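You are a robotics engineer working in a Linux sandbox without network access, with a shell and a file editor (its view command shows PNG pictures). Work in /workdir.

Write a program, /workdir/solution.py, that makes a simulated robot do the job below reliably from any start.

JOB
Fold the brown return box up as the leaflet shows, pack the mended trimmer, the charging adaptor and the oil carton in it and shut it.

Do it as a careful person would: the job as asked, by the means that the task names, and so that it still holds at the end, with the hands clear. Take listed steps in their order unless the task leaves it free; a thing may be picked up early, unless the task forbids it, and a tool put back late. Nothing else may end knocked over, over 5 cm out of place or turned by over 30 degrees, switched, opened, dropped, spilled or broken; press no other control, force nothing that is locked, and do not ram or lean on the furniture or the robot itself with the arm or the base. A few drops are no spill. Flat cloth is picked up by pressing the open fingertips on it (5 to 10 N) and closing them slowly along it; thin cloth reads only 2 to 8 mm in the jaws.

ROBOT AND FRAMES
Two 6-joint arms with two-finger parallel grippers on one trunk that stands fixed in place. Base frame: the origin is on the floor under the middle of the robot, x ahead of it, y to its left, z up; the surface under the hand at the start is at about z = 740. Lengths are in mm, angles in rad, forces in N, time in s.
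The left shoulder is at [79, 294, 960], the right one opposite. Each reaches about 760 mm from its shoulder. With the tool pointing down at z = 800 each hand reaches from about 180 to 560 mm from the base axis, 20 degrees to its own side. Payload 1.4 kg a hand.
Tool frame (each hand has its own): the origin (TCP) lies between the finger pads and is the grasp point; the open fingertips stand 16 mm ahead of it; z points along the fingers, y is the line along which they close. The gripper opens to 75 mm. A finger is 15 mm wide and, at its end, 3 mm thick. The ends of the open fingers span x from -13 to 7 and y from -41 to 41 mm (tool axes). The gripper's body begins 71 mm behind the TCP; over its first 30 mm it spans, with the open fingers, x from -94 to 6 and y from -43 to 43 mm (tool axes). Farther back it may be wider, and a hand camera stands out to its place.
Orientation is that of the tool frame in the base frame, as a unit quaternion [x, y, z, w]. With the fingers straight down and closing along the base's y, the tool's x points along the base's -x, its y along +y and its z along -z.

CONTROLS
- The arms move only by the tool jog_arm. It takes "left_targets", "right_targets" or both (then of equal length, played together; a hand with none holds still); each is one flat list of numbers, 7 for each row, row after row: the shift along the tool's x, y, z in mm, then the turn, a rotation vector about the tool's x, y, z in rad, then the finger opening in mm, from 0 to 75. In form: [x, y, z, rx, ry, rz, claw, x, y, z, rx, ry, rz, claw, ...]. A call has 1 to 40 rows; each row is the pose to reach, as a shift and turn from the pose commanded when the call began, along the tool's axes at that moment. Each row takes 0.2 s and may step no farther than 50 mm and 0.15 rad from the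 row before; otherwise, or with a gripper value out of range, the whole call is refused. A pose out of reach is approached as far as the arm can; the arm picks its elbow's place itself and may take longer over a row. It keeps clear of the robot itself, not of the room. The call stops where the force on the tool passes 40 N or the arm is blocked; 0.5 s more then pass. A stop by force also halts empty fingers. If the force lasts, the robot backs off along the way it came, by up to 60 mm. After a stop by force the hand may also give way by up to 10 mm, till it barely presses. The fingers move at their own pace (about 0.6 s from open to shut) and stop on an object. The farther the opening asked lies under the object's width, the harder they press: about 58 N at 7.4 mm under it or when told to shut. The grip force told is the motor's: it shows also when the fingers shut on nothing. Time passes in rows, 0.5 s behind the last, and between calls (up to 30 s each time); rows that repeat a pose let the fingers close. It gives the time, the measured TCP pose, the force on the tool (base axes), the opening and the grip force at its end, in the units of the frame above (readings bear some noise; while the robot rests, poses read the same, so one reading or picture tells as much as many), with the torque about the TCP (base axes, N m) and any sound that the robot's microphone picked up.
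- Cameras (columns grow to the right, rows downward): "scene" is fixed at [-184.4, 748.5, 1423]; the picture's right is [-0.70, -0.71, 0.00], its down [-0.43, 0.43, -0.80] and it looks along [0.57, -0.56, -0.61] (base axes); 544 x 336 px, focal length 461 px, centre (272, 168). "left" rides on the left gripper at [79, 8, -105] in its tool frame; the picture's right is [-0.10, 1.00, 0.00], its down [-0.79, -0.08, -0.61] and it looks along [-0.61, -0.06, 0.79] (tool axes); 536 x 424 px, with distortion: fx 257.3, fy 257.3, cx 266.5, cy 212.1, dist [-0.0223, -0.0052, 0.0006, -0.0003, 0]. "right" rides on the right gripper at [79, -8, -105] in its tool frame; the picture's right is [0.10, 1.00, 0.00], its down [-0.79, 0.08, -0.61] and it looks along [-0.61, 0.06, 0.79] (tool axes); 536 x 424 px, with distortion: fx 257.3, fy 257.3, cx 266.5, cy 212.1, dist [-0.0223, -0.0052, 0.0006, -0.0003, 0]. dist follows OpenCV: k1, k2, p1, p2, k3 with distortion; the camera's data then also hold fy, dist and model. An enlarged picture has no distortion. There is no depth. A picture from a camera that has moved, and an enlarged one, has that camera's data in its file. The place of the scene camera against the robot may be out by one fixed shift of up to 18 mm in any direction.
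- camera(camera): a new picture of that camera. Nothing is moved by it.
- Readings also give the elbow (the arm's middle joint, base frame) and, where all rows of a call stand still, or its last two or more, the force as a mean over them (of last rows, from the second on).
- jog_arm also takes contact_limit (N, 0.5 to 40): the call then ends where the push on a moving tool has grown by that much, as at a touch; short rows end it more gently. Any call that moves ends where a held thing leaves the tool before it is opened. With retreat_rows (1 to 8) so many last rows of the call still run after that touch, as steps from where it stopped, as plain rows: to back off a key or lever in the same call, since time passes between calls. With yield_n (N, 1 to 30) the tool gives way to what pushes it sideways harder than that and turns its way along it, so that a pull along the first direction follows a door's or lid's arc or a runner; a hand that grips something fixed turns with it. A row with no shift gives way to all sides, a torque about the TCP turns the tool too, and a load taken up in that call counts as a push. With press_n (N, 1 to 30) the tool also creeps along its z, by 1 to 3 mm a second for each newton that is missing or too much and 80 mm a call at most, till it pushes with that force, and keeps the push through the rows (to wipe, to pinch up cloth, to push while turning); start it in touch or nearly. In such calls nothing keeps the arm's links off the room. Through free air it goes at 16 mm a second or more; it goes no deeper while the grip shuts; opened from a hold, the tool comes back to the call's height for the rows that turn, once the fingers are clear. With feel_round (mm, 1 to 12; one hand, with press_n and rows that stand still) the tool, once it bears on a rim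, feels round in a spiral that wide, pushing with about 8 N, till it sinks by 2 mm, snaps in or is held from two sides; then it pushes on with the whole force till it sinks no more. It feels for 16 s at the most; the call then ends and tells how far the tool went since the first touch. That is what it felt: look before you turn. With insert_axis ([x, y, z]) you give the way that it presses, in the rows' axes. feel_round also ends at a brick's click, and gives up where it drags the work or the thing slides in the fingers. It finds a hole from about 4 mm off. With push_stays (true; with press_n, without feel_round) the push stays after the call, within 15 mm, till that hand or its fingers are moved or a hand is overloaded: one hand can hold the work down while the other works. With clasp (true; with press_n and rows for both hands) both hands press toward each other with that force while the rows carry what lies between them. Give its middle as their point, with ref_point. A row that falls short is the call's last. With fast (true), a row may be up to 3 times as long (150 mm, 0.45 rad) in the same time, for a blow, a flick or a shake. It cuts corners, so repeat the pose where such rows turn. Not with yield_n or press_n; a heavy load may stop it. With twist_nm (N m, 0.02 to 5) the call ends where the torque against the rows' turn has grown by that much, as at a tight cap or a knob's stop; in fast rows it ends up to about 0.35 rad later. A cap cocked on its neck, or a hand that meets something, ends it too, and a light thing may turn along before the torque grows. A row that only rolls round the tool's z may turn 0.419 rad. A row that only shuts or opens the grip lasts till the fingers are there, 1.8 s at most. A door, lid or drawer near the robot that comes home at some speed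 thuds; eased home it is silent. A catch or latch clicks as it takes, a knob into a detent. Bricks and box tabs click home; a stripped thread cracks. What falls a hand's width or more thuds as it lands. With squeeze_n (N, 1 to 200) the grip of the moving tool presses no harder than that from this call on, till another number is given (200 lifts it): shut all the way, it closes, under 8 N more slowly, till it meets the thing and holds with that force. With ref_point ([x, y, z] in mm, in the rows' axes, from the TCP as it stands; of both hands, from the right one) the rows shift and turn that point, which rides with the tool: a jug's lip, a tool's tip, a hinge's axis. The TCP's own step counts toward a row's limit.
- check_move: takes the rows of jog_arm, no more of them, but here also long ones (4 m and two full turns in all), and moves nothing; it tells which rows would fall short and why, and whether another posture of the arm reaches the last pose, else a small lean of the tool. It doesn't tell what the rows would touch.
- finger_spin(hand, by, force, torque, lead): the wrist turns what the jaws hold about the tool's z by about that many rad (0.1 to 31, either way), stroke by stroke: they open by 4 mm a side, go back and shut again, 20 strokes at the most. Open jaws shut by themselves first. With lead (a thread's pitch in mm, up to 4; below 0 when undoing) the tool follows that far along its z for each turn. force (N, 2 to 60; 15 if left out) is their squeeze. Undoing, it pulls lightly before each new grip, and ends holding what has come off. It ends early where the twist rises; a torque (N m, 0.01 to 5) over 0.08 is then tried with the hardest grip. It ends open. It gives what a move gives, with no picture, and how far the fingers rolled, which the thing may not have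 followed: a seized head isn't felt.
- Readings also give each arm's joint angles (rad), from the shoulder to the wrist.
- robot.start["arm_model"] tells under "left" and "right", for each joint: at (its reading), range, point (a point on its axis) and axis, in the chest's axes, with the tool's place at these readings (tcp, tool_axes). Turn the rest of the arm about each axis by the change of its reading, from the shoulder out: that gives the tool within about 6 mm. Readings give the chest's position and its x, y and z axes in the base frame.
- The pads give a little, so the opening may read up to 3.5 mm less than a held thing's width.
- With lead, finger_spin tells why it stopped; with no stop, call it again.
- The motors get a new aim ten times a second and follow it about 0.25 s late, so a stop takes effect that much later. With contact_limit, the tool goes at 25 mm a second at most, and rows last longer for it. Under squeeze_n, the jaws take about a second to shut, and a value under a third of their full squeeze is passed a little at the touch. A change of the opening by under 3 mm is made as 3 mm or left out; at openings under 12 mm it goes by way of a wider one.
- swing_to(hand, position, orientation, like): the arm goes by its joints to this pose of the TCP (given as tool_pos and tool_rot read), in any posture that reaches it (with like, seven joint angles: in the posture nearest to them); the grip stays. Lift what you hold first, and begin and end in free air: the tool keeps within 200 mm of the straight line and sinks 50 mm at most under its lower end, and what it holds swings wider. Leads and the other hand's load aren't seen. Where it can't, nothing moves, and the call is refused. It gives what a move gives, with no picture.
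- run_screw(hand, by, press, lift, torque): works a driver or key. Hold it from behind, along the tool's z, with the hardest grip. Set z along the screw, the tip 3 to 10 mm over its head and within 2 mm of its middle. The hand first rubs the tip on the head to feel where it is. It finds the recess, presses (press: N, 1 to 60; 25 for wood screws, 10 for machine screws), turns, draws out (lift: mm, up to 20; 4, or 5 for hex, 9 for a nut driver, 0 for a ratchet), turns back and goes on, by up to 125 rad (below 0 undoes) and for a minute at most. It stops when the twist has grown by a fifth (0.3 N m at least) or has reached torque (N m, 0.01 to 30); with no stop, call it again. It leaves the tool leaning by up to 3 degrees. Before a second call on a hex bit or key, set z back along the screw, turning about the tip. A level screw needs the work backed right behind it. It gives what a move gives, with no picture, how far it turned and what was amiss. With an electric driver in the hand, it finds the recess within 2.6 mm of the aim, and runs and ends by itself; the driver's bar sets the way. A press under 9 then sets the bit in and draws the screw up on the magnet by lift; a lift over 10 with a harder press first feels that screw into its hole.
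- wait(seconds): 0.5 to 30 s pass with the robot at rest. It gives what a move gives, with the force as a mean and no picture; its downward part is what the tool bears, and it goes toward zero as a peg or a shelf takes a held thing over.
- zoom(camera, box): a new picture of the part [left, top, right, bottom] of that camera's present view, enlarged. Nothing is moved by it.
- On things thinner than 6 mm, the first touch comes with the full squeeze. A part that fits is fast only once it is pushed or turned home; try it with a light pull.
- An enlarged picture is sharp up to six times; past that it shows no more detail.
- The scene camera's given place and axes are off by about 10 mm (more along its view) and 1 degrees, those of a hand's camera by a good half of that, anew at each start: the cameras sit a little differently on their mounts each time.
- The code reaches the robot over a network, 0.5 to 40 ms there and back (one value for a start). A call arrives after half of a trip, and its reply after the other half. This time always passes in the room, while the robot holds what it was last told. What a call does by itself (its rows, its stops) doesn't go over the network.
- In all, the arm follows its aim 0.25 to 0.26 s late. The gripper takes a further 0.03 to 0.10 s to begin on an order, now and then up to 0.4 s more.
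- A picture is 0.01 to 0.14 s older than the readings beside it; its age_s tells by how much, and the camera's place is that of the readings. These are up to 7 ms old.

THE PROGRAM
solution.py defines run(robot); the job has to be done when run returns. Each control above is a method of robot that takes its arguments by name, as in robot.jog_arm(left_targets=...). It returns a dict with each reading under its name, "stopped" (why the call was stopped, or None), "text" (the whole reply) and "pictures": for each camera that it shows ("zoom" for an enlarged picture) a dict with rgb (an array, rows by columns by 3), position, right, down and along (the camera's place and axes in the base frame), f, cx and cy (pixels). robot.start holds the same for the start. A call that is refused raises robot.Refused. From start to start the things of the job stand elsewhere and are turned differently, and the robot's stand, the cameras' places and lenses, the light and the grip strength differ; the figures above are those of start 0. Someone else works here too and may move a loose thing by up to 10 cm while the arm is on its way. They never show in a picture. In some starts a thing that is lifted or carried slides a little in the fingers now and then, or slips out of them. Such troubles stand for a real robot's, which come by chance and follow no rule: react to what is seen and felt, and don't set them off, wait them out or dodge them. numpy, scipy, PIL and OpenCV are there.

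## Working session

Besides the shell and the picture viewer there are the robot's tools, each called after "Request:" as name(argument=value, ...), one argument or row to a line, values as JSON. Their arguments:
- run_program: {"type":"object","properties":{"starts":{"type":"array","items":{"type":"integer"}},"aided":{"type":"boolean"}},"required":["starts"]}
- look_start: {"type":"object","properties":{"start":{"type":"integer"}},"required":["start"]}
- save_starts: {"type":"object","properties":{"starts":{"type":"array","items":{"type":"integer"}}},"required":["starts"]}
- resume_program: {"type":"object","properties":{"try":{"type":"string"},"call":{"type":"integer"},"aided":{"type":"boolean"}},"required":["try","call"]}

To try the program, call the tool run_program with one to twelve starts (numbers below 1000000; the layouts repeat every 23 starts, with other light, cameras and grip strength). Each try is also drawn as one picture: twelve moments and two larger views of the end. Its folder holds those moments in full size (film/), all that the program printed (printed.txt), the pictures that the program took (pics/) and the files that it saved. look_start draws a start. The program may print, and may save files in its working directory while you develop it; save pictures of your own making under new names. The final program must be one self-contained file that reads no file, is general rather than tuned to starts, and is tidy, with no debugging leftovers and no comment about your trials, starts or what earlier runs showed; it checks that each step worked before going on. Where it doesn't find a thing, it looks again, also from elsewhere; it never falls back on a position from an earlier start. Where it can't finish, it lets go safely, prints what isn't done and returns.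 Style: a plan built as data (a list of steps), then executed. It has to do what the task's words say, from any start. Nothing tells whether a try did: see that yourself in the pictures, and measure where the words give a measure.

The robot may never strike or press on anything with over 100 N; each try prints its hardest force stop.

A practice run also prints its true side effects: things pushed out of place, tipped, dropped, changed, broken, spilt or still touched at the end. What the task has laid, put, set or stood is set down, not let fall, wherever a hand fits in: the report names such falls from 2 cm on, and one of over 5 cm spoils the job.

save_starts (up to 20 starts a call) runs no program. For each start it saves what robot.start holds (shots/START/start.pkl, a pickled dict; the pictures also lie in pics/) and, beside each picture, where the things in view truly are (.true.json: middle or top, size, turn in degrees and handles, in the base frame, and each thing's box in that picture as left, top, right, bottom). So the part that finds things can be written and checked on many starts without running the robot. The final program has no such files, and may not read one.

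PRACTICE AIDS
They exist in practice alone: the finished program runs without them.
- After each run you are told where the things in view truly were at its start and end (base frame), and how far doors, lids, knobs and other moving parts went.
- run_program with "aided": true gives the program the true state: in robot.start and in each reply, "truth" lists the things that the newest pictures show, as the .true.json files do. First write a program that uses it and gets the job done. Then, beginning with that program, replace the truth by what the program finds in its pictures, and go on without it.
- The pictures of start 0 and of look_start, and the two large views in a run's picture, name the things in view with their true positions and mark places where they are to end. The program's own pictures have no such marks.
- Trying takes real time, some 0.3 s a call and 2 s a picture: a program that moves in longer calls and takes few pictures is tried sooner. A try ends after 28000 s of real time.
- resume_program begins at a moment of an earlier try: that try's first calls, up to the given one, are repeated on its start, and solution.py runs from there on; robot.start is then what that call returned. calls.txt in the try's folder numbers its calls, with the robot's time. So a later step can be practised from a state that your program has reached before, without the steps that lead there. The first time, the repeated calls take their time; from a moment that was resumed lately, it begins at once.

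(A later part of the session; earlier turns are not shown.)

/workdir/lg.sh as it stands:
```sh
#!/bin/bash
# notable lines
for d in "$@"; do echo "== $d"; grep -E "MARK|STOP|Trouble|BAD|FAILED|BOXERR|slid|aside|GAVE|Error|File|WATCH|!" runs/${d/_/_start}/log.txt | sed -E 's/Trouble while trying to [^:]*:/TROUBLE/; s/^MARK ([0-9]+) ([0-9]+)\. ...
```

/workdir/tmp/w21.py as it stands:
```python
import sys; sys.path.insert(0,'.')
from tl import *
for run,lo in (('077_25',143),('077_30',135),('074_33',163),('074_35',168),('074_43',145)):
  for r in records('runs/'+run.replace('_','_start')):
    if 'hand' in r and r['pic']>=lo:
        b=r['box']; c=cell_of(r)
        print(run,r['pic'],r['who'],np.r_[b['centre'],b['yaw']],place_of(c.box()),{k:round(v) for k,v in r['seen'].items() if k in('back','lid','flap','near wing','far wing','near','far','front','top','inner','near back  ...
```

```bash
cd /workdir; ./lg.sh 078_60 078_62 078_51 078_54; awk '/MARK 15/,0' runs/078_start60/log.txt | cut -c1-200; awk '/MARK 9/,0' runs/078_start62/log.txt | cut -c1-170
```

```text
== 078_60
M0@1;M1@8; slid [531 55 28] > [412 135 0] [414 138 1]; slid [413 136 2] > [472 135 0] [473 137 1];M2@366; slid [473 138 1] > [412 135 0] [410 137 -0];M3@427;M4@463;M5@499;M6@530; slid [415 138 -1] > [392 150 14] [393 150 12];M7@660; #64 land l FAILED 60/0.49 59/0.48 34/0.22;M8@698; STOP lock_front_wall t802 row 2 (row 2: the arm would meet the other arm; short by 43.0 mm and 0.0 rad); STOP lock_front_wall t803 row 1 (row 1: the arm would meet the other arm; short by 22.0 mm and 0.0 rad);TROUBLE the right hand is held up.; STOP back_off t805 row 1 (row 1: the arm would meet the other arm; short by 21.0 mm and 0.0 rad); STOP back_off t805 row 1 (row 1: the arm would meet the other arm; short by 19.0 mm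 and 0.0 rad);M9@815;M10@927; slid [389 154 12] > [432 195 -8] [431 196 -7];M11@1176;M12@1263;M13@1299; slid [425 203 -8] > [392 105 4] [395 106 4];M14@1377; #125 carry r FAILED 123/0.45 144/0.42 146/0.41;M15@1410; #127 check_wings l fw 93 nw 76(88)BAD 250/0.59 227/0.60 227/0.60 227/0.60 282/0.62; #128 slide r 322/0.61 325/0.61 325/0.61; slid [393 105 4] > [432 75 -8] [430 81 -9];M16@1474;M17@1520; #140 shut_lid r lid 10(51)BAD back 82(53)BAD flap!69/57;TROUBLE the lid does not stay shut.; #143 tuck r lid 48(57)BAD back!89/81 fbe!88/120 fw!93/100; #144 shut_lid r lid 33(56)BAD back 87(66)BAD flap!55/81 57/0.35 120/0.88 258/0.62;TROUBLE the lid does not stay shut.; #147 tuck r FAILED lid!57/66 30/0.22; #148 tuck r lid 56(66)BAD 35/0.27 98/0.83 183/0.69; #149 shut_lid r lid 12(53)BAD back 86(54)BAD flap!55/64;TROUBLE the lid does not stay shut.; #152 tuck r FAILED back!89/70 nbe!85/107 inner!102/79 top!78/40 21/0.08; #153 tuck r FAILED 21/0.09 31/0.13 0/0.00;WATCHDOG; #154 shut_lid r FAILED lid!90/52 inner!102/70 top!78/36 flap!55/79 back!88/51 front!90/41 near!89/77 29/0.14 31/0.17 60/0.39;
== 078_62
M0@1; #1 survey l BOXERR [ -1 -15 -1] 29/0.09 76/0.22 315/0.98;M1@8; slid [491 85 7] > [490 195 -24] [489 197 -23]; STOP roll t96 stopped in row 3 (left hand): the held thing left the tool; the commanded p; #21 roll_up l FAILED near!37/65 8/0.09 24/0.20 23/0.19; #25 land l FAILED 54/0.48 39/0.42 38/0.39; #26 press_over l FAILED 47/0.31 42/0.43 44/0.40; slid [522 191 -19] > [470 135 24] [470 133 23]; slid [470 133 23] > [510 135 0] [509 137 2]; slid [508 135 2] > [430 135 0] [430 136 1];M2@613;TROUBLE the far back ear does not stay in.;M3@728; slid [401 139 18] > [430 135 0] [427 134 3];M4@789; slid [428 133 3] > [430 135 -8] [429 137 -5];M5@860;M6@889; slid [432 135 -6] > [430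 150 14] [430 149 12];M7@1036;M8@1073;M9@1234;M10@1353; #116 slide r 232/0.62 227/0.61 228/0.61; slid [413 172 15] > [470 105 -8] [467 104 -8]; #127 roll_up l nw 11(4)BAD ; #129 roll_up l nw 11(4)BAD ; slid [457 112 -5] > [470 135 -8] [473 131 -6]; #141 roll_up l nw 27(37)BAD ; #142 land l FAILED 31/0.39 26/0.35 25/0.36; #147 press_over l nw 106(74)BAD 79/0.69 76/0.68 74/0.66 79/0.64;M11@1707; #150 roll_up l flap 22(14)BAD 82/0.67 83/0.68 83/0.68 120/0.71; #152 roll_up l flap 40(31)BAD ;M12@1794;WATCHDOG; #155 slide r 321/0.61 320/0.61 321/0.61;
== 078_51
M0@1;M1@11; slid [375 31 5] > [412 135 0] [412 139 2];M2@330;M3@364;M4@394;M5@426;M6@457; slid [417 131 -0] > [392 150 14] [391 151 13];M7@583; #56 land l FAILED 69/0.42 72/0.44 95/0.48;M8@621;M9@730;M10@869; slid [399 154 11] > [412 135 0] [412 135 0];M11@1024;M12@1103; slid [416 146 3] > [412 105 4] [413 107 4];M13@1164;M14@1196;M15@1229;M16@1239;M17@1280; #115 shut_lid r lid 99(92)BAD back 85(88) flap!67/87;M18@1364;
== 078_54
M0@1; #1 survey l BOXERR [ 0 26 5] ; #2 survey r BOXERR [-7 10 2] ; #6 survey r BOXERR [-6 12 1] ;M1@11; #9 slide r BOXERR [-3 12 1] ; slid [471 95 -1] > [452 135 -16] [455 136 -15]; STOP press_over t167 left hand out of reach, approached as far as the arm can: row 21 (row 21: joint 4 at its e; STOP press_over t168 left hand out of reach, approached as far as the arm can: row 1 (row 1: joint 4 at its end; STOP back_off t169 stopped in row 2 (left hand): the force on the tool passed its limit at 40 left hand out of reach, approached ; STOP back_off t170 left hand out of reach, approached as far as the arm can: row 1 (row 1: joint 4 at its end; STOP back_off t171 left hand out of reach, approached as far as the arm can: row 1 (row 1: joint 4 at its end; slid [484 111 -15] > [452 135 -8] [460 132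 -11]; #25 land l FAILED 69/0.50 68/0.49 68/0.49; STOP press_over t231 left hand out of reach, approached as far as the arm can: row 26 (row 26: joint 4 at its e; slid [480 114 -11] > [452 135 -8] [453 135 -9]; #31 land l FAILED 70/0.49 61/0.48 43/0.40; STOP press_over t305 stopped in row 7 (left hand): the force on the tool passed its limit at 40 ; STOP back_off t307 left hand out of reach, approached as far as the arm can: row 1 (row 1: joint 4 at its end; STOP back_off t308 left hand out of reach, approached as far as the arm can: row 1 (row 1: joint 4 at its end; #33 slide r BOXERR [-10 10 1] ; slid [485 117 -10] > [452 135 -8] [458 133 -10]; slid [457 129 -10] > [412 135 0] [419 134 -3]; STOP land t427 left hand out of reach, approached as far as the arm can: row 1 (row 1: joint 4 at its end; STOP land t428 left hand out of reach, approached as far as the arm can: row 1 (row 1: joint 4 at its end;TROUBLE the left hand is held up.; STOP back_off t428 left hand out of reach, approached as far as the arm can: row 1 (row 1: joint 4 at its end; STOP back_off t430 left hand out of reach, approached as far as the arm can: row 1 (row 1: joint 4 at its end; STOP press_over t566 stopped in row 30 (left hand): the arm was blocked (hand on something outsi;M2@572;TROUBLE the far back ear does not stay in.; #72 fold_ear l FAILED fbe!64/114 far!80/67 3/0.01 34/0.20 35/0.20; #73 fold_ear l FAILED fbe!64/80 23/0.08 37/0.18 36/0.20;TROUBLE the box is not to be seen.; #74 attempt l BOXERR [-7 11 1] ; #75 fold_ear r far!80/72; #77 fold_ear l FAILED fbe!64/128 48/0.32 28/0.24 20/0.12; #79 fold_ear l fbe 10(130)BAD far!80/66 37/0.12 116/0.80 122/0.80; #80 fold_ear l far 79(66)BAD fbe 9(129)BAD ; STOP fold_ear t776 left hand out of reach, approached as far as the arm can: row 3 (row 3: joint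 4 at its end;M3@797;M4@834;M5@863; slid [418 125 -12] > [412 135 0] [411 135 -1];M6@945; slid [415 134 -1] > [392 150 14] [394 150 11];M7@1075;M8@1111;M9@1224; #125 land l BOXERR [-6 11 1] ; #127 land l FAILED 67/0.48 66/0.47 67/0.48;M10@1384; slid [398 169 10] > [412 135 -8] [416 132 -7];M11@1546; #145 roll_up l BOXERR [-7 11 0] flap 19 ; #147 roll_up l BOXERR [-7 11 0] flap 29 ; #148 land l BOXERR [-7 10 0] ; STOP roll_up t1623 stopped in row 2 (left hand): the force on the tool passed its limit at 40 ; #149 roll_up l BOXERR [-5 18 0] flap 83(69)BAD ;M12@1630; #150 slide r 234/0.46 302/0.60 300/0.60; #152 slide r 297/0.62 298/0.62 298/0.62; slid [423 137 -5] > [412 105 4] [416 107 3];M13@1685;M14@1714;M15@1747;M16@1756; #167 lift_lid l FAILED 77/0.42 82/0.45 79/0.45; #168 lift_lid l FAILED 90/0.49 85/0.47 88/0.49;M17@1797; #171 tuck r lid 60(55)BAD ;WATCHDOG; #172 shut_lid r lid 95(92) back 85(88) fbe!97/90;M18@1878;
MARK 15 1410.8 check the wings [1335s]
  plan [395. 106.   4.] l[1,-1,235,40|(-60,4),90,36]21 r[-30,1,0,27|-]25 l[0,0,48,12|0,1,0]25
  #127 check_wings l fw 93 nw 76(88)BAD  250/0.59 227/0.60 227/0.60 227/0.60 282/0.62
  #128 slide r  322/0.61 325/0.61 325/0.61
   drew 2 [393. 107.   4.] [432.  75.  -8.] est [435.  74.  -8.] true [421.  96.  -8.]
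   drew 2 [421.  90.  -7.] [432.  75.  -8.] est [432.  75.  -8.] true [428.  89.  -9.]
  slid [393. 105.   4.] > [432.  75.  -8.] [430.  81.  -9.]
  plan [430.  81.  -9.] l[225,-1,0,35|-]22
  #134 __init__ l nw 89 
MARK 16 1474.3 raise the lid [1402s]
  plan [429.  83.  -9.] l[1,-1,235,40|(-60,4),90,36]21 r[-30,1,0,27|-]25 l[0,0,48,24|0,1,0]25
  #136 lift_lid l  68/0.61 67/0.61 68/0.61
  #137 lift_lid l back 19  228/0.61 231/0.65 232/0.65 231/0.65 288/0.60
MARK 17 1520.2 shut the lid [1450s]
  #138 shut_lid r  285/0.62 285/0.62 286/0.62
  #139 tuck r lid 56(54) 
  #140 shut_lid r lid 10(51)BAD back 82(53)BAD flap!69/57
Trouble while trying to shut the lid: the lid does not stay shut.
  #142 shut_lid r  259/0.55 254/0.56 250/0.55
  #143 tuck r lid 48(57)BAD back!89/81 fbe!88/120 fw!93/100
  #144 shut_lid r lid 33(56)BAD back 87(66)BAD flap!55/81 57/0.35 120/0.88 258/0.62
Trouble while trying to shut the lid: the lid does not stay shut.
  #147 tuck r FAILED lid!57/66 30/0.22
  #148 tuck r lid 56(66)BAD  35/0.27 98/0.83 183/0.69
  #149 shut_lid r lid 12(53)BAD back 86(54)BAD flap!55/64
Trouble while trying to shut the lid: the lid does not stay shut.
  #150 attempt l  142/0.56 141/0.55 141/0.55
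  #152 tuck r FAILED back!89/70 nbe!85/107 inner!102/79 top!78/40 21/0.08
  #153 tuck r FAILED  21/0.09 31/0.13 0/0.00
WATCHDOG
  #154 shut_lid r FAILED lid!90/52 inner!102/70 top!78/36 flap!55/79 back!88/51 front!90/41 near!89/77 29/0.14 31/0.17 60/0.39
MARK 9 1234.2 fold the far wing up [1242s]
  plan [421. 168.  14.] l[225,1,0,44|-]17
  #109 roll_up l fw 22 
  #111 roll_up l fw 39(37) 
  #113 roll_up l fw 72 
  #114 land l  73/0.52 73/0.53 73/0.53
  #115 press_over l fw 99(97) 
MARK 10 1353.9 fold the near wing up [1344s]
  #116 slide r  232/0.62 227/0.61 228/0.61
   drew 2 [415. 169.  15.] [470. 105.  -8.] est [470. 103.  -8.] true [472. 125.  -1.]
   drew 2 [476. 120.  -2.] [470. 105.  -8.] est [467. 102.  -8.] true [478. 114.  -4.]
   drew 2 [479. 110.  -5.] [470. 105.  -8.] est [468. 104.  -8.] true [465. 109.  -8.]
  slid [413. 172.  15.] > [470. 105.  -8.] [467. 104.  -8.]
  plan [467. 104.  -8.] l[225,-1,-12,35|-]17
  #127 roll_up l nw 11(4)BAD 
  #129 roll_up l nw 11(4)BAD 
  #131 roll_up l nw 19 
  #133 roll_up l nw 26 
   drew 2 [459. 111.  -5.] [470. 135.  -8.] est [468. 136.  -8.] true [471. 136.  -6.]
  slid [457. 112.  -5.] > [470. 135.  -8.] [473. 131.  -6.]
  plan [473. 131.  -6.] l[250,-1,-12,35|-]17
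  #137 __init__ l nw 25 
  #139 roll_up l nw 26(31) 
  #140 land l  60/0.75 59/0.74 62/0.75
  #141 roll_up l nw 27(37)BAD 
  #142 land l FAILED  31/0.39 26/0.35 25/0.36
  #143 roll_up l nw 67 
  #144 land l  64/0.57 64/0.57 64/0.57
  #145 press_over l nw 74(72)  58/0.51 77/0.67 63/0.48 118/0.67
  #146 land l  75/0.53 76/0.54 76/0.54
  #147 press_over l nw 106(74)BAD  79/0.69 76/0.68 74/0.66 79/0.64
MARK 11 1707.8 fold the flap up [1666s]
  plan [489. 141.  -3.] l[-60,1,0,44|-]14
  #150 roll_up l flap 22(14)BAD  82/0.67 83/0.68 83/0.68 120/0.71
  #152 roll_up l flap 40(31)BAD 
  #153 land l  87/0.69 87/0.69 87/0.69
  #154 roll_up l flap 70(67)  132/0.53 122/0.45 130/0.51 181/0.61
MARK 12 1794.6 pack the oil carton [1739s]
WATCHDOG
  #155 slide r  321/0.61 320/0.61 321/0.61
   drew 2 [492. 143.  -4.] [430.  75.   4.] est [429.  76.   4.] true [445. 105.   4.]
```

```bash
cd /workdir; sed -i "s/^for run,lo in .*/for run,lo in (('078_60',137),('078_51',113),('078_54',170)):/" tmp/w21.py; python3 tmp/w21.py | sed "s/'//g; s/ back ear/be/g; s/ wing/w/g"; python3 tl.py 078_60:139t,143t,148t 078_51:114t 078_54:171t 078_60:140t; grep -h "plan" runs/078_start5[14]/log.txt | grep "r\[-30"; awk '/MARK 17/{print $3}' runs/078_start{60,51,54}/log.txt; for r in 60 51 54; do t=$(awk '/MARK 17/{print $3}' runs/078_start$r/log.txt); awk -v t=$t '$2>t && $2<t+100 {printf "%s%.1f ", ($4=="jog_arm"?"":substr($4,1,1)), $2-p; p=$2}' runs/078_start$r/calls.txt; echo; done
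```

```text
078_60 137 lift_lid [429.  88. 741. -10.] [429.3  83.8  -8.9] {nearbe: 85, near: 88, back: 18, top: 75, farbe: 85, inner: 104, front: 90, far: 88, nearw: 88, lid: 1}
078_60 138 shut_lid [429.  88. 741. -10.] [428.7  82.3  -9.3] {top: 75, inner: 104, front: 90, near: 88, nearw: 88, far: 88, nearbe: 85, flap: 68, farbe: 85, back: 18}
078_60 139 tuck [429.  89. 741. -10.] [428.9  82.7  -9.5] {lid: 54, flap: 68, back: 90, nearbe: 90, farbe: 90, farw: 93, nearw: 88, top: 75, near: 89, far: 89, inner: 104}
078_60 140 shut_lid [429.  90. 741. -10.] [430.1  85.2  -9.6] {lid: 51, flap: 57, farw: 92, nearw: 88, back: 53, farbe: 87, nearbe: 87, top: 74, front: 90, inner: 104}
078_60 141 attempt [429.  90. 741. -10.] [430.5  82.8  -9.6] {nearw: 88, lid: 51, nearbe: 86, flap: 57, back: 52, top: 74, near: 89, front: 90, inner: 104, farw: 92, farbe: 86}
078_60 142 shut_lid [429.  90. 741. -10.] [429.7  84.5  -9.7] {top: 74, inner: 104, front: 90, near: 89, flap: 57, nearw: 88, lid: 51, far: 89, farw: 92, nearbe: 86}
078_60 143 tuck [430.  89. 741. -10.] [430.6  90.5  -9.8] {flap: 57, lid: 57, back: 81, nearbe: 89, nearw: 86, farbe: 120, farw: 100, near: 89, top: 74, inner: 105, far: 92}
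078_60 144 shut_lid [440. 163. 741.  -7.] [435.8 114.  -10.3] {lid: 56, nearw: 87, flap: 81, back: 66, nearbe: 88, farw: 92, farbe: 89, near: 89, far: 91, top: 74, inner: 105}
078_60 145 attempt [440. 163. 741.  -7.] [435.  155.5  -7.1] {nearw: 87, lid: 52, nearbe: 86, flap: 81, back: 52, near: 89, farw: 92, farbe: 88, top: 74, inner: 105, far: 91}
078_60 146 shut_lid [440. 163. 741.  -7.] [440.1 156.6  -6.7] {top: 74, inner: 105, front: 90, near: 89, flap: 81, nearw: 87, far: 91, lid: 52, farw: 92, nearbe: 86}
078_60 147 tuck [446. 154. 741. -14.] [435.6 156.4  -7.3] {back: 84, lid: 66, flap: 80, nearbe: 89, nearw: 87, farbe: 89, near: 89, farw: 91, top: 74, far: 91, inner: 105, front: 90}
078_60 148 tuck [446. 154. 741. -14.] [435.6 156.4  -7.3] {back: 84, lid: 66, flap: 80, nearbe: 89, nearw: 87, farbe: 89, near: 89, farw: 91, top: 74, far: 91, inner: 105, front: 90}
078_60 149 shut_lid [449. 158. 741. -13.] [445.9 150.8 -13.7] {lid: 53, flap: 64, nearw: 88, farw: 91, back: 54, nearbe: 87, farbe: 88, top: 73, front: 90, inner: 106, near: 89}
078_60 150 attempt [449. 158. 741. -13.] [447.4 152.1 -13. ] {nearw: 88, nearbe: 87, lid: 53, flap: 64, near: 89, back: 52, farw: 91, farbe: 88, top: 73, inner: 106, front: 90}
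078_60 151 shut_lid [449. 158. 741. -13.] [449.2 151.  -13.1] {top: 73, inner: 106, front: 90, near: 89, flap: 64, nearw: 88, lid: 53, far: 91, farw: 91, nearbe: 87}
078_60 152 tuck [441. 122. 741. -18.] [445.5 151.9 -13.1] {flap: 64, lid: 57, back: 70, nearbe: 107, farbe: 89, nearw: 87, farw: 89, inner: 79, near: 89, top: 40, far: 89}
078_60 153 tuck [441. 122. 741. -18.] [445.5 151.9 -13.1] {flap: 64, lid: 57, back: 70, nearbe: 107, farbe: 89, nearw: 87, farw: 89, inner: 79, near: 89, top: 40, far: 89}
078_60 154 shut_lid [440. 113. 741. -16.] [445.2 150.6 -13.1] {lid: 52, inner: 70, top: 36, nearw: 86, flap: 79, back: 51, farw: 89, front: 41, nearbe: 85, farbe: 85, near: 77}
078_51 113 shut_lid [415. 102. 741.   3.] [408.9 105.6   3.3] {top: 78, inner: 101, front: 90, flap: 64, near: 89, nearw: 93, far: 89, lid: -1, nearbe: 85, farbe: 84}
078_51 114 tuck [415. 102. 741.   3.] [407.3 106.4   3. ] {flap: 64, lid: 55, back: 90, nearbe: 90, farbe: 90, nearw: 93, farw: 94, top: 77, near: 89, far: 89, inner: 102}
078_51 115 shut_lid [415. 102. 741.   3.] [408.3 109.4   2.9] {back: 88, nearbe: 89, farbe: 89, lid: 92, top: 77, front: 90, inner: 102, flap: 87, nearw: 92, farw: 93}
078_54 170 shut_lid [418. 100. 741.   2.] [410.4 106.    2.8] {top: 77, inner: 102, front: 90, flap: 68, nearw: 91, near: 88, far: 89, lid: -1, nearbe: 83, farbe: 93}
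078_54 171 tuck [418. 101. 741.   2.] [408.8 107.1   2.3] {flap: 68, lid: 55, back: 90, nearbe: 90, farbe: 93, nearw: 91, farw: 92, top: 77, near: 89, far: 89, inner: 102}
078_54 172 shut_lid [418. 101. 741.   2.] [409.5 110.5   2.5] {back: 88, nearbe: 90, farbe: 90, lid: 92, top: 77, front: 90, inner: 102, flap: 87, nearw: 91, farw: 91}
  plan [412. 109.   4.] l[1,-1,235,40|(-62,10),90,36]19 r[-30,1,0,27|-]25 l[0,0,48,12|0,1,0]25
  plan [409. 107.   4.] l[1,-1,235,40|(-62,10),90,36]19 r[-30,1,0,27|-]25 l[0,0,48,12|0,1,0]25
  plan [416. 109.   3.] l[1,-1,235,40|(-56,5),30,36]20 r[-30,1,0,27|-]25 l[0,0,48,12|0,1,0]25
  plan [410. 104.   3.] l[1,-1,235,40|(-56,5),90,36]16 r[-30,1,0,27|-]25 l[0,0,48,12|0,1,0]25
1520.2
1280.6
1797.8
1523.5 c0.1 2.1 1.0 0.9 1.0 3.1 3.5 1.8 1.0 1.3 1.0 2.1 1.9 2.0 1.5 1.4 0.9 1.2 0.9 1.1 1.0 0.9 1.0 1.5 1.0 0.9 1.2 1.3 0.9 1.2 1.3 1.3 c0.1 1.6 1.0 1.3 0.9 1.2 0.9 1.0 1.1 0.9 1.0 0.9 1.2 0.9 1.0 1.3 1.2 0.9 0.9 1.0 0.9 1.8 0.9 0.9 1.4 1.1 1.2 1.1 3.1 1.7 w3.5 c0.1 4.4 c0.0 3.2 c0.1 2.4 0.9 1.0 3.1 
1284.0 c0.0 1.5 0.9 1.0 3.3 4.7 1.7 1.0 1.5 0.9 2.1 1.9 2.0 1.5 1.3 1.1 0.9 1.1 1.0 0.9 0.9 1.3 0.9 0.9 1.2 0.9 1.3 0.9 1.1 1.3 1.4 c0.0 1.4 1.3 0.9 1.3 0.9 1.0 1.1 0.9 0.9 1.1 0.9 0.9 1.2 0.9 1.1 0.9 0.9 1.2 0.9 0.9 1.7 1.2 1.1 1.1 0.9 0.9 1.1 1.6 1.5 w3.5 c0.0 w3.1 2.8 
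1801.3 c0.1 1.2 1.0 0.9 3.3 3.1 1.7 0.9 1.6 0.9 2.2 1.9 1.7 1.5 1.4 0.9 1.1 1.4 0.9 0.9 1.4 0.9 0.9 1.1 1.0 1.3 1.0 1.1 1.3 1.3 c0.1 1.6 1.0 1.3 0.9 1.1 1.2 0.9 0.9 1.0 1.1 0.9 1.0 1.1 0.9 1.2 0.9 0.9 1.0 1.9 1.1 1.1 1.2 0.9 0.9 1.2 1.7 1.5 w3.5 c0.1 w3.0 2.8 
```

View /workdir/tmp/i.png

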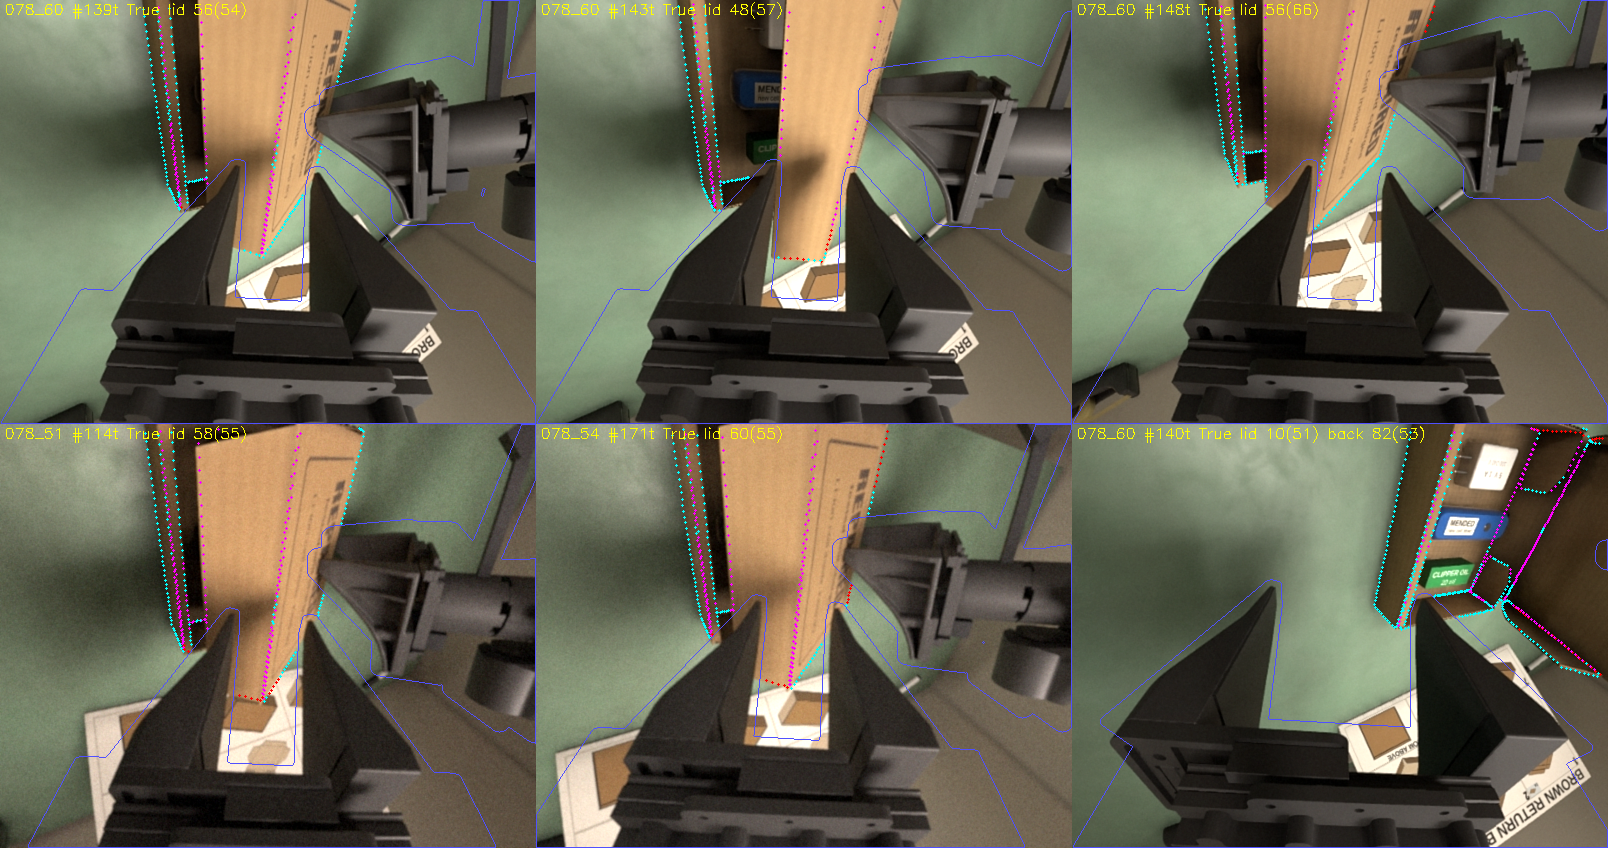

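```bash
cd /workdir; for r in 54 62; do awk '/MARK 0/,/MARK 3/' runs/078_start$r/log.txt | grep -v "drew\|land l  " | sed 's/left hand out of reach, approached as far as the arm can/OOR/' | cut -c1-150; done; awk '/MARK 1 /,/MARK 2/' runs/078_start60/log.txt | grep -v "drew\|land l  "| cut -c1-120
```

```text
MARK 0 1.0 find the blank and the things to pack [1s]
  #1 survey l BOXERR [ 0. 26.  5.] 
  #2 survey r BOXERR [-7. 10.  2.] 
  #6 survey r BOXERR [-6. 12.  1.] 
  edge 280.0 foot [ 683. -170.  699.  254.] ('t', array([ 581., -179.,  167.])) ('a', array([ 430., -329.,   25.])) ('o', array([ 539., -304.,   68.])
MARK 1 11.0 fold both sides up [14s]
  #9 slide r BOXERR [-3. 12.  1.] 
  slid [471.  95.  -1.] > [452. 135. -16.] [455. 136. -15.]
  plan [455. 136. -15.] l[0,1,-12,35|-]10
  #12 roll_up l near 14 
  #14 roll_up l near 25(28) 
  #16 roll_up l near 67(66) 
  #18 press_over l near 75(73) 
  STOP press_over t167  OOR: row 21 (row 21: joint 4 at its e
  STOP press_over t168  OOR: row 1 (row 1: joint 4 at its end
  STOP back_off t169 stopped in row 2 (left hand): the force on the tool passed its limit at 40  OOR: row 1 (row 1: joint 4 at its end
  STOP back_off t170  OOR: row 1 (row 1: joint 4 at its end
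  STOP back_off t171  OOR: row 1 (row 1: joint 4 at its end
  #20 press_over l near 76  26/0.12 95/0.75 125/0.71
  slid [484. 111. -15.] > [452. 135.  -8.] [460. 132. -11.]
  plan [460. 132. -11.] l[0,1,-12,35|-]11
  #24 __init__ l near 75  54/0.51 88/0.91 112/0.88
  #25 land l FAILED  69/0.50 68/0.49 68/0.49
  STOP press_over t231  OOR: row 26 (row 26: joint 4 at its e
  #26 press_over l near 78  33/0.19 100/0.77 134/0.66
  slid [480. 114. -11.] > [452. 135.  -8.] [453. 135.  -9.]
  plan [453. 135.  -9.] l[30,1,0,35|-]8
  #30 __init__ l near 78(76) 
  #31 land l FAILED  70/0.49 61/0.48 43/0.40
  STOP press_over t305 stopped in row 7 (left hand): the force on the tool passed its limit at 40 
  STOP back_off t307  OOR: row 1 (row 1: joint 4 at its end
  STOP back_off t308  OOR: row 1 (row 1: joint 4 at its end
  #32 press_over l near 80  22/0.21 70/0.99 151/0.99
  #33 slide r BOXERR [-10.  10.   1.] 
  slid [485. 117. -10.] > [452. 135.  -8.] [458. 133. -10.]
  plan [458. 133. -10.] l[0,1,-12,35|-]12
  #36 __init__ l near 81 
  slid [457. 129. -10.] > [412. 135.   0.] [419. 134.  -3.]
  plan [419. 134.  -3.] l[60,-1,0,44|-]13
  STOP land t427  OOR: row 1 (row 1: joint 4 at its end
  STOP land t428  OOR: row 1 (row 1: joint 4 at its end
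Trouble while trying to fold both sides up: the left hand is held up.
  STOP back_off t428  OOR: row 1 (row 1: joint 4 at its end
  STOP back_off t430  OOR: row 1 (row 1: joint 4 at its end
  plan [418. 132.  -3.] l[60,-1,0,44|-]14
  #50 roll_up l far 18(21) 
  #52 roll_up l far 30(33) 
  #54 roll_up l far 72 
  #56 press_over l far 80 
  STOP press_over t566 stopped in row 30 (left hand): the arm was blocked (hand on something outsi
  #58 press_over l far 81  21/0.08 131/0.83 188/0.84
MARK 2 572.9 turn the far back ear in [498s]
  plan [395. 129.  -1.] l[-1,12,0,8|(0,-115),-60,0]25
  #61 fold_ear l fbe 23 
  #62 fold_ear l far 80 fbe 21 
  #63 fold_ear l fbe 34(32) 
  #64 fold_ear l far 80 fbe 34(32) 
  #65 fold_ear l fbe 57(55) 
Trouble while trying to turn the far back ear in: the far back ear does not stay in.
  plan [389. 131.   0.] l[-1,12,0,8|(0,-115),-60,0]25
  #69 fold_ear l fbe 44(43) 
  #70 fold_ear l far 80 fbe 45(43) 
  #71 fold_ear l fbe 64(63) 
  #72 fold_ear l FAILED fbe!64/114 far!80/67 3/0.01 34/0.20 35/0.20
  #73 fold_ear l FAILED fbe!64/80 23/0.08 37/0.18 36/0.20
Trouble while trying to turn the far back ear in: the box is not to be seen.
  #74 attempt l BOXERR [-7. 11.  1.] 
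  plan [399. 134.  -5.] l[-1,0,0,8|(0,-165),-60,0]25
  #75 fold_ear r far!80/72
  #77 fold_ear l FAILED fbe!64/128 48/0.32 28/0.24 20/0.12
  #78 fold_ear l fbe 77(80) 
  #79 fold_ear l fbe 10(130)BAD far!80/66 37/0.12 116/0.80 122/0.80
  #80 fold_ear l far 79(66)BAD fbe 9(129)BAD 
  STOP fold_ear t776  OOR: row 3 (row 3: joint 4 at its end
  #81 fold_ear l fbe 97(94) 
MARK 3 797.9 turn the near back ear in [719s]
MARK 0 1.1 find the blank and the things to pack [1s]
  #1 survey l BOXERR [ -1. -15.  -1.]  29/0.09 76/0.22 315/0.98
  edge 330.0 foot [817.   7. 743. 428.] ('t', array([ 564., -159.,   22.])) ('a', array([ 708., -214.,  158.])) ('o', array([ 434., -196.,   55.])) ['
MARK 1 8.6 fold both sides up [11s]
  slid [491.  85.   7.] > [490. 195. -24.] [489. 197. -23.]
  plan [489. 197. -23.] l[30,-1,-12,35|-]17
  STOP roll t96 stopped in row 3 (left hand): the held thing left the tool; the commanded p
  #13 roll_up l near 5 
  #15 roll_up l near 19 
  #17 roll_up l near 27 
  #19 roll_up l near 37 
  #21 roll_up l FAILED near!37/65 8/0.09 24/0.20 23/0.19
  #22 roll_up l near 66  69/0.35 152/0.83 204/0.81
  #24 press_over l near 78(75) 
  #25 land l FAILED  54/0.48 39/0.42 38/0.39
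  #26 press_over l FAILED  47/0.31 42/0.43 44/0.40
  #27 press_over l near 81(80)  87/0.35 154/0.80 198/0.74
  slid [522. 191. -19.] > [470. 135.  24.] [470. 133.  23.]
  slid [470. 133.  23.] > [510. 135.   0.] [509. 137.   2.]
  plan [509. 137.   2.] l[0,1,-12,35|-]12
  #46 __init__ l near 80 
  slid [508. 135.   2.] > [430. 135.   0.] [430. 136.   1.]
  plan [430. 136.   1.] l[60,-1,0,44|-]10
  #52 roll_up l far 10(8) 
  #54 roll_up l far 23(25) 
  #56 roll_up l far 32(35) 
  #58 roll_up l far 71 
  #60 press_over l far 81(79) 
MARK 2 613.0 turn the far back ear in [565s]
  plan [437. 132.   2.] l[-1,12,10,7|(-40,-115),-30,0]25
  #63 fold_ear l fbe 6  10/0.12 43/0.61 43/0.61 67/0.75
  #64 fold_ear l far 79 fbe 7  45/0.75 46/0.76 19/0.24 111/0.91
  #65 fold_ear l fbe 8  5/0.07 92/0.93 110/0.92
  #66 fold_ear l far 79 fbe 9  45/0.73 45/0.73 20/0.16 104/0.90
  #67 fold_ear l fbe 10(8)  12/0.16 93/0.96 100/0.89
  #68 fold_ear l far 79 fbe 10(8)  44/0.73 44/0.73 44/0.73 100/0.89
Trouble while trying to turn the far back ear in: the far back ear does not stay in.
  plan [399. 140.  18.] l[-1,24,0,9|(0,-165),-90,0]25
  #72 fold_ear l fbe 90 
MARK 3 728.0 turn the near back ear in [684s]
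MARK 1 8.1 fold both sides up [10s]
  slid [531.  55.  28.] > [412. 135.   0.] [414. 138.   1.]
  plan [414. 138.   1.] l[30,-1,0,44|-]17
  #13 roll_up l far 19(21) 
  #15 roll_up l far 30(33) 
  #17 roll_up l far 71 
  #19 press_over l far 83(80) 
  slid [413. 136.   2.] > [472. 135.   0.] [473. 137.   1.]
  plan [473. 137.   1.] l[60,1,0,35|-]15
  #25 roll_up l near 16 
  #27 roll_up l near 24 
  #29 roll_up l near 30(32) 
  #31 roll_up l near 63  53/0.53 61/0.57 59/0.56 104/0.70
  #33 press_over l near 72  57/0.59 61/0.61 62/0.62 97/0.63
  #35 press_over l near 81(77) 
MARK 2 366.3 turn the far back ear in [311s]
```

```bash
cd /workdir; wc -l src/*; cat src/g_lid.py
```

```text
   169 src/a_geo.py
   247 src/b_see.py
   254 src/c_cell.py
    41 src/d_survey.py
   185 src/e_move.py
   273 src/f_fold.py
   102 src/g_lid.py
    37 src/h_run.py
  1308 total
SECTION('The lid')
LID=('lid','flap',*WINGS)
PUSH=[(12,0),(22,5),(38,10),(56,14),(74,17),(87,22),(86,34),(85,46),(87,57)]
def lid_pose(back,lid): return panel_poses({'back':back,'lid':lid})['lid']
def wing_way(grip,total,width=0.):
    """The jaws on a wing, with the lid raised by this angle."""
    su,side,v,last=grip; lean=min(total,last); L=lid_pose(total*.62,total*.38)
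    R=frame(EV*sin(lean)-UP*cos(lean)+su*.14*EU*cos(total-lean),side*unit(EU+su*.14*L[:3,2])); return Way(pose(xf(L,[su*93.5,v,23]),R),width)
def push_way(grip,back,lid,off=0.):
    """The shut fingers behind the lid's far edge."""
    u,yaw,first,tilt=grip; total=back+lid; lean=np.interp(total,(70,130),(first,34)); R=rx(-lean)@rz(yaw)@DOWN@ry(-tilt)
    corner=xf(lid_pose(back,lid),[u,301,-CARD/2]); depth=min(np.interp(total,(100,146),(45,96)),corner[2]-6)
    face=rx(max(total,99-lean)); at=WEDGE[(WEDGE[:4]@R.T@face@UP).argmax()]
    return Way(placed(corner-face@(EV*depth+UP*off),R,at),0.,None,at)
def corner_way(grip,lean,width):
    """The front fingertip on the lid, which stands ajar, and the rear one behind the back wall."""
    u,yaw,_,tilt=grip; return astride((u,1 if yaw==0 else -1,tilt),xf(lid_pose(90,57),[u,209,-CARD/2])[1:],-lean,width,-1)
def fork_way(grip,ajar,flap):
    """The front fingertip on the flap's face, the rear one over the lid."""
    P=panel_poses({'back':90,'lid':90-ajar,'flap':flap})['flap']; return astride(grip,xf(P,[0,329,-CARD/2])[1:],max(52-ajar,30),38.,-1)
def press_way(grip,ajar,lean=24,width=62):
    """The rear fingertip on the lid, near its front edge."""
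    return astride(grip,xf(lid_pose(90,90-ajar),[0,275,-CARD/2])[1:],lean,width)
def rim_holds(cell):
    """Options for holding the box by its front rim, clear of the lid as that comes over."""
    points=np.concatenate([xf(cell.box(),card_points({**cell.angles,'back':88,'lid':lid},HEM+('near','far'))) for lid in (35,45,55,62)]); options=[]
    for u,side,lean,tilt in product((-30,-55,0),(1,-1),(34,27,20),(0,12,-12,24,-24)):
        way=astride((u,side,tilt),(-83,55),lean).pushing(np.array([0,4.,-15]))
        options.append(Option('right',[way,way.raised(60)],abs(tilt)*.2+abs(lean-27)*.3+abs(u+30)*.05,(u,side,tilt,lean)))
    return [rating.option for rating in cell.ranked(options,points,30)]
def plan_lift(cell):
    lifts=[]
    for su,side,v,last in product((1,-1),(1,-1),(235,220),(48,40)):
        grip=(su,side,v,last); first=wing_way(grip,0,40)
        lifts.append(Option('left',[first,wing_way(grip,last),wing_way(grip,68),first.raised(60)],(48-last)*.5+(235-v)*.1,grip))
    adaptor=cell.packed['adaptor'][:2,3]; presses=holds([adaptor],12,CARD+ITEMS['adaptor'].size[2],width=16.)
    return cell.choose(lifts,presses,LID[1:],('adaptor',))
def plan_lid(cell):
    pushes,forks=[],[]; back,lid=max(cell.angles['back'],17),cell.angles['lid']; everything=NAMES+list(ITEMS)
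    for u,yaw,first,tilt in product((0,30,-30),(0,180),(48,42,36),(0,12,-12,24,-24)):
        grip=(u,yaw,first,tilt); start=push_way(grip,back,lid,25)
        pushes.append(Option('left',[corner_way(grip,40,75),start.moved(25*EV).raised(110),start.moved(25*EV),push_way(grip,56,14),push_way(grip,86,20)],(48-first)*.5+abs(u)*.1+abs(tilt)*.3,grip))
    for grip in product((0,25,-25),(1,-1),(0,12,-12,24,-24)):
        forks.append(Option('right',[fork_way(grip,33,40).raised(20),fork_way(grip,22,104),fork_way(grip,12,101),press_way(grip,0).pushing(-12*UP)],abs(grip[0])*.15+abs(grip[2])*.3,grip))
    ratings=cell.ranked(pushes,cell.obstacles(LID+('back',)),20); corners=[r.option._replace(ways=r.option.ways[:1],cost=r.option.cost+max(4-r.room,0)) for r in ratings]
    return [cell.choose(rim_holds(cell),skip=HEM+tuple(ITEMS)),cell.choose(corners,forks,everything,everything)]
def plan_closing(cell): return [plan_lift(cell),*plan_lid(cell)]
def hold_rim(cell,option):
    """Presses the shut fingertips on the front rim. Returns where they stand."""
    hand,hold=option.hand,option.ways[0]; cell.go(hand,hold.raised(30),rest=2,squeeze_n=50); free=hold.raised(0).moved(cell.settle(hand,hold.raised(8),axes=(1,1,0)))
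    cell.move(hand,free,free.pushing(-8*UP),free.pushing(hold.force),step=6,rest=1); return free
def check_wings(cell):
    """Slides the box to where the lid can be worked, and creases a wing again if it no longer stands square."""
    arrange(cell,plan_closing,-6); cell.overlook('left',dict.fromkeys(WINGS,(60,104)))
    for wing in WINGS:
        if cell.angles[wing]<83: fold_wing(cell,wing)
        cell.angles[wing]=min(cell.angles[wing],94)
def lift_lid(cell):
    """Swings the lid up by a wing, so that it stays off the table. The other hand weighs the box down."""
    if cell.angles['back']>=6: return
    (work,helper,_),_,_=arrange(cell,plan_closing,-6); hand,grip=work.hand,work.grip; hold,above=helper.ways
    cell.travel({hand:work.ways[-1].opened(75),helper.hand:above.opened(75)}); cell.locate(helper.hand); hold_down(cell,helper.hand,hold)
    cell.locate(hand); first=wing_way(grip,0,40); first=first.moved(cell.settle(hand,first.raised(45)))
    cell.move(hand,first,step=12,rest=1); cell.move(hand,first.opened(0),rest=6,squeeze_n=14)
    if not .8<cell.width(hand)<8: raise Trouble('the wing is not in the fingers')
    ways=[wing_way(grip,total).pushing(rx(total)@UP*np.interp(total,(0,15,90),(0,1.2,3))) for total in np.arange(3,69,5)]; last=wing_way(grip,22,40)
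    lifted=cell.move(hand,*ways,step=15,rest=12) and cell.width(hand)>.8 and cell.move(hand,*[way.raised(0) for way in ways[:3:-1]],step=15,rest=1)
    if lifted: cell.move(hand,last,rest=3); cell.go(hand,Way(last.T@pose([0,0,-60]),75),step=15,rest=1)
    else: cell.back_off(hand)
    cell.angles['back']=17; let_up(cell,helper.hand,hold); cell.overlook(hand,{'back':(0,44)})
    if cell.angles['back']<6: raise Trouble('the lid does not stay up')
def push_lid(cell,hand,grip):
    """Pushes the lid over till it stands ajar, and backs the back wall."""
    back,lid=cell.angles['back'],cell.angles['lid']; start=push_way(grip,back,lid).moved(50*EV)
    cell.travel({hand:start.raised(110)}); cell.go(hand,start,start.moved(-35*EV),step=20,squeeze_n=50)
    push=cell.follow(hand,[push_way(grip,*folds) for folds in PUSH if sum(folds)>back+lid+3],most=8,within=6,step=12)
    cell.follow(hand,[corner_way(grip,28,0),corner_way(grip,28,75),corner_way(grip,40,75)],push*.5,most=4,within=3,step=12); cell.angles.update(back=89,lid=57)
def tuck(cell,hand,grip,hold):
    """Guides the flap in behind the front wall and presses the lid down. The box goes along as the backing hand gives way."""
    above=fork_way(grip,33,40).raised(20); flap=cell.angles['flap']; backed=cell.here(OTHER[hand]).point()[1]
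    def keep_up(): cell.tracker.move_box(cell.box()@pose(EV*(cell.here(OTHER[hand]).point()[1]-backed)),1,0)
    cell.move(hand,hold,step=15); cell.go(hand,hold.raised(8),hold.moved([0,-70,10]),above.moved(-95*EV),above,rest=1); keep_up()
    if not cell.look(hand,{'lid':(30,70)},held=True): cell.look(hand,{'lid':(30,70)})
    if cell.angles['lid']<45: raise Trouble('the lid does not come over')
    backed=cell.here(OTHER[hand]).point()[1]; push=cell.follow(hand,[fork_way(grip,33,flap-20)],most=4,within=3,step=12)
    for folds in ((29,flap),(26,90),(23,108),(21,112),(17,112),(12,106)):
        push=cell.follow(hand,[fork_way(grip,*folds)],push,most=8,within=3,step=8,squeeze_n=40); keep_up()
    for way in (press_way(grip,11,32,42),press_way(grip,10)):
        push=cell.follow(hand,[way],push*.6,most=8,within=4,step=12); keep_up()
    cell.follow(hand,[press_way(grip,5).pushing(-5*UP),press_way(grip,-.5).pushing(-6*UP)],most=10,within=1.5,step=6)
def shut_lid(cell):
    """Shuts the lid with its wings and its flap inside the box."""
    rim,shut=plan_lid(cell); hand,other,corner,fork=shut.work.hand,shut.helper.hand,shut.work.grip,shut.helper.grip
    cell.travel({hand:rim.helper.ways[0],other:rim.work.ways[1].opened(75)}); cell.locate(other); hold=hold_rim(cell,rim.work)
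    push_lid(cell,hand,corner); away=corner_way(corner,40,75); free=press_way(fork,0)
    try: tuck(cell,other,fork,hold)
    finally:
        cell.move(hand,away.moved(20*EV),away.moved([0,60,60])); now=cell.here(other)
        cell.move(other,now,now.moved([0,-10,20]),step=6); cell.move(other,free.moved([0,-130,90]).opened(75),rest=1); cell.wait(3)
        cell.angles.update(back=88,lid=90); cell.locate(other,{'lid':(10,100),'back':(30,94)})
    if cell.angles['back']+cell.angles['lid']<174:
        cell.angles.update(back=53,lid=52,flap=55); raise Trouble('the lid does not stay shut')
```

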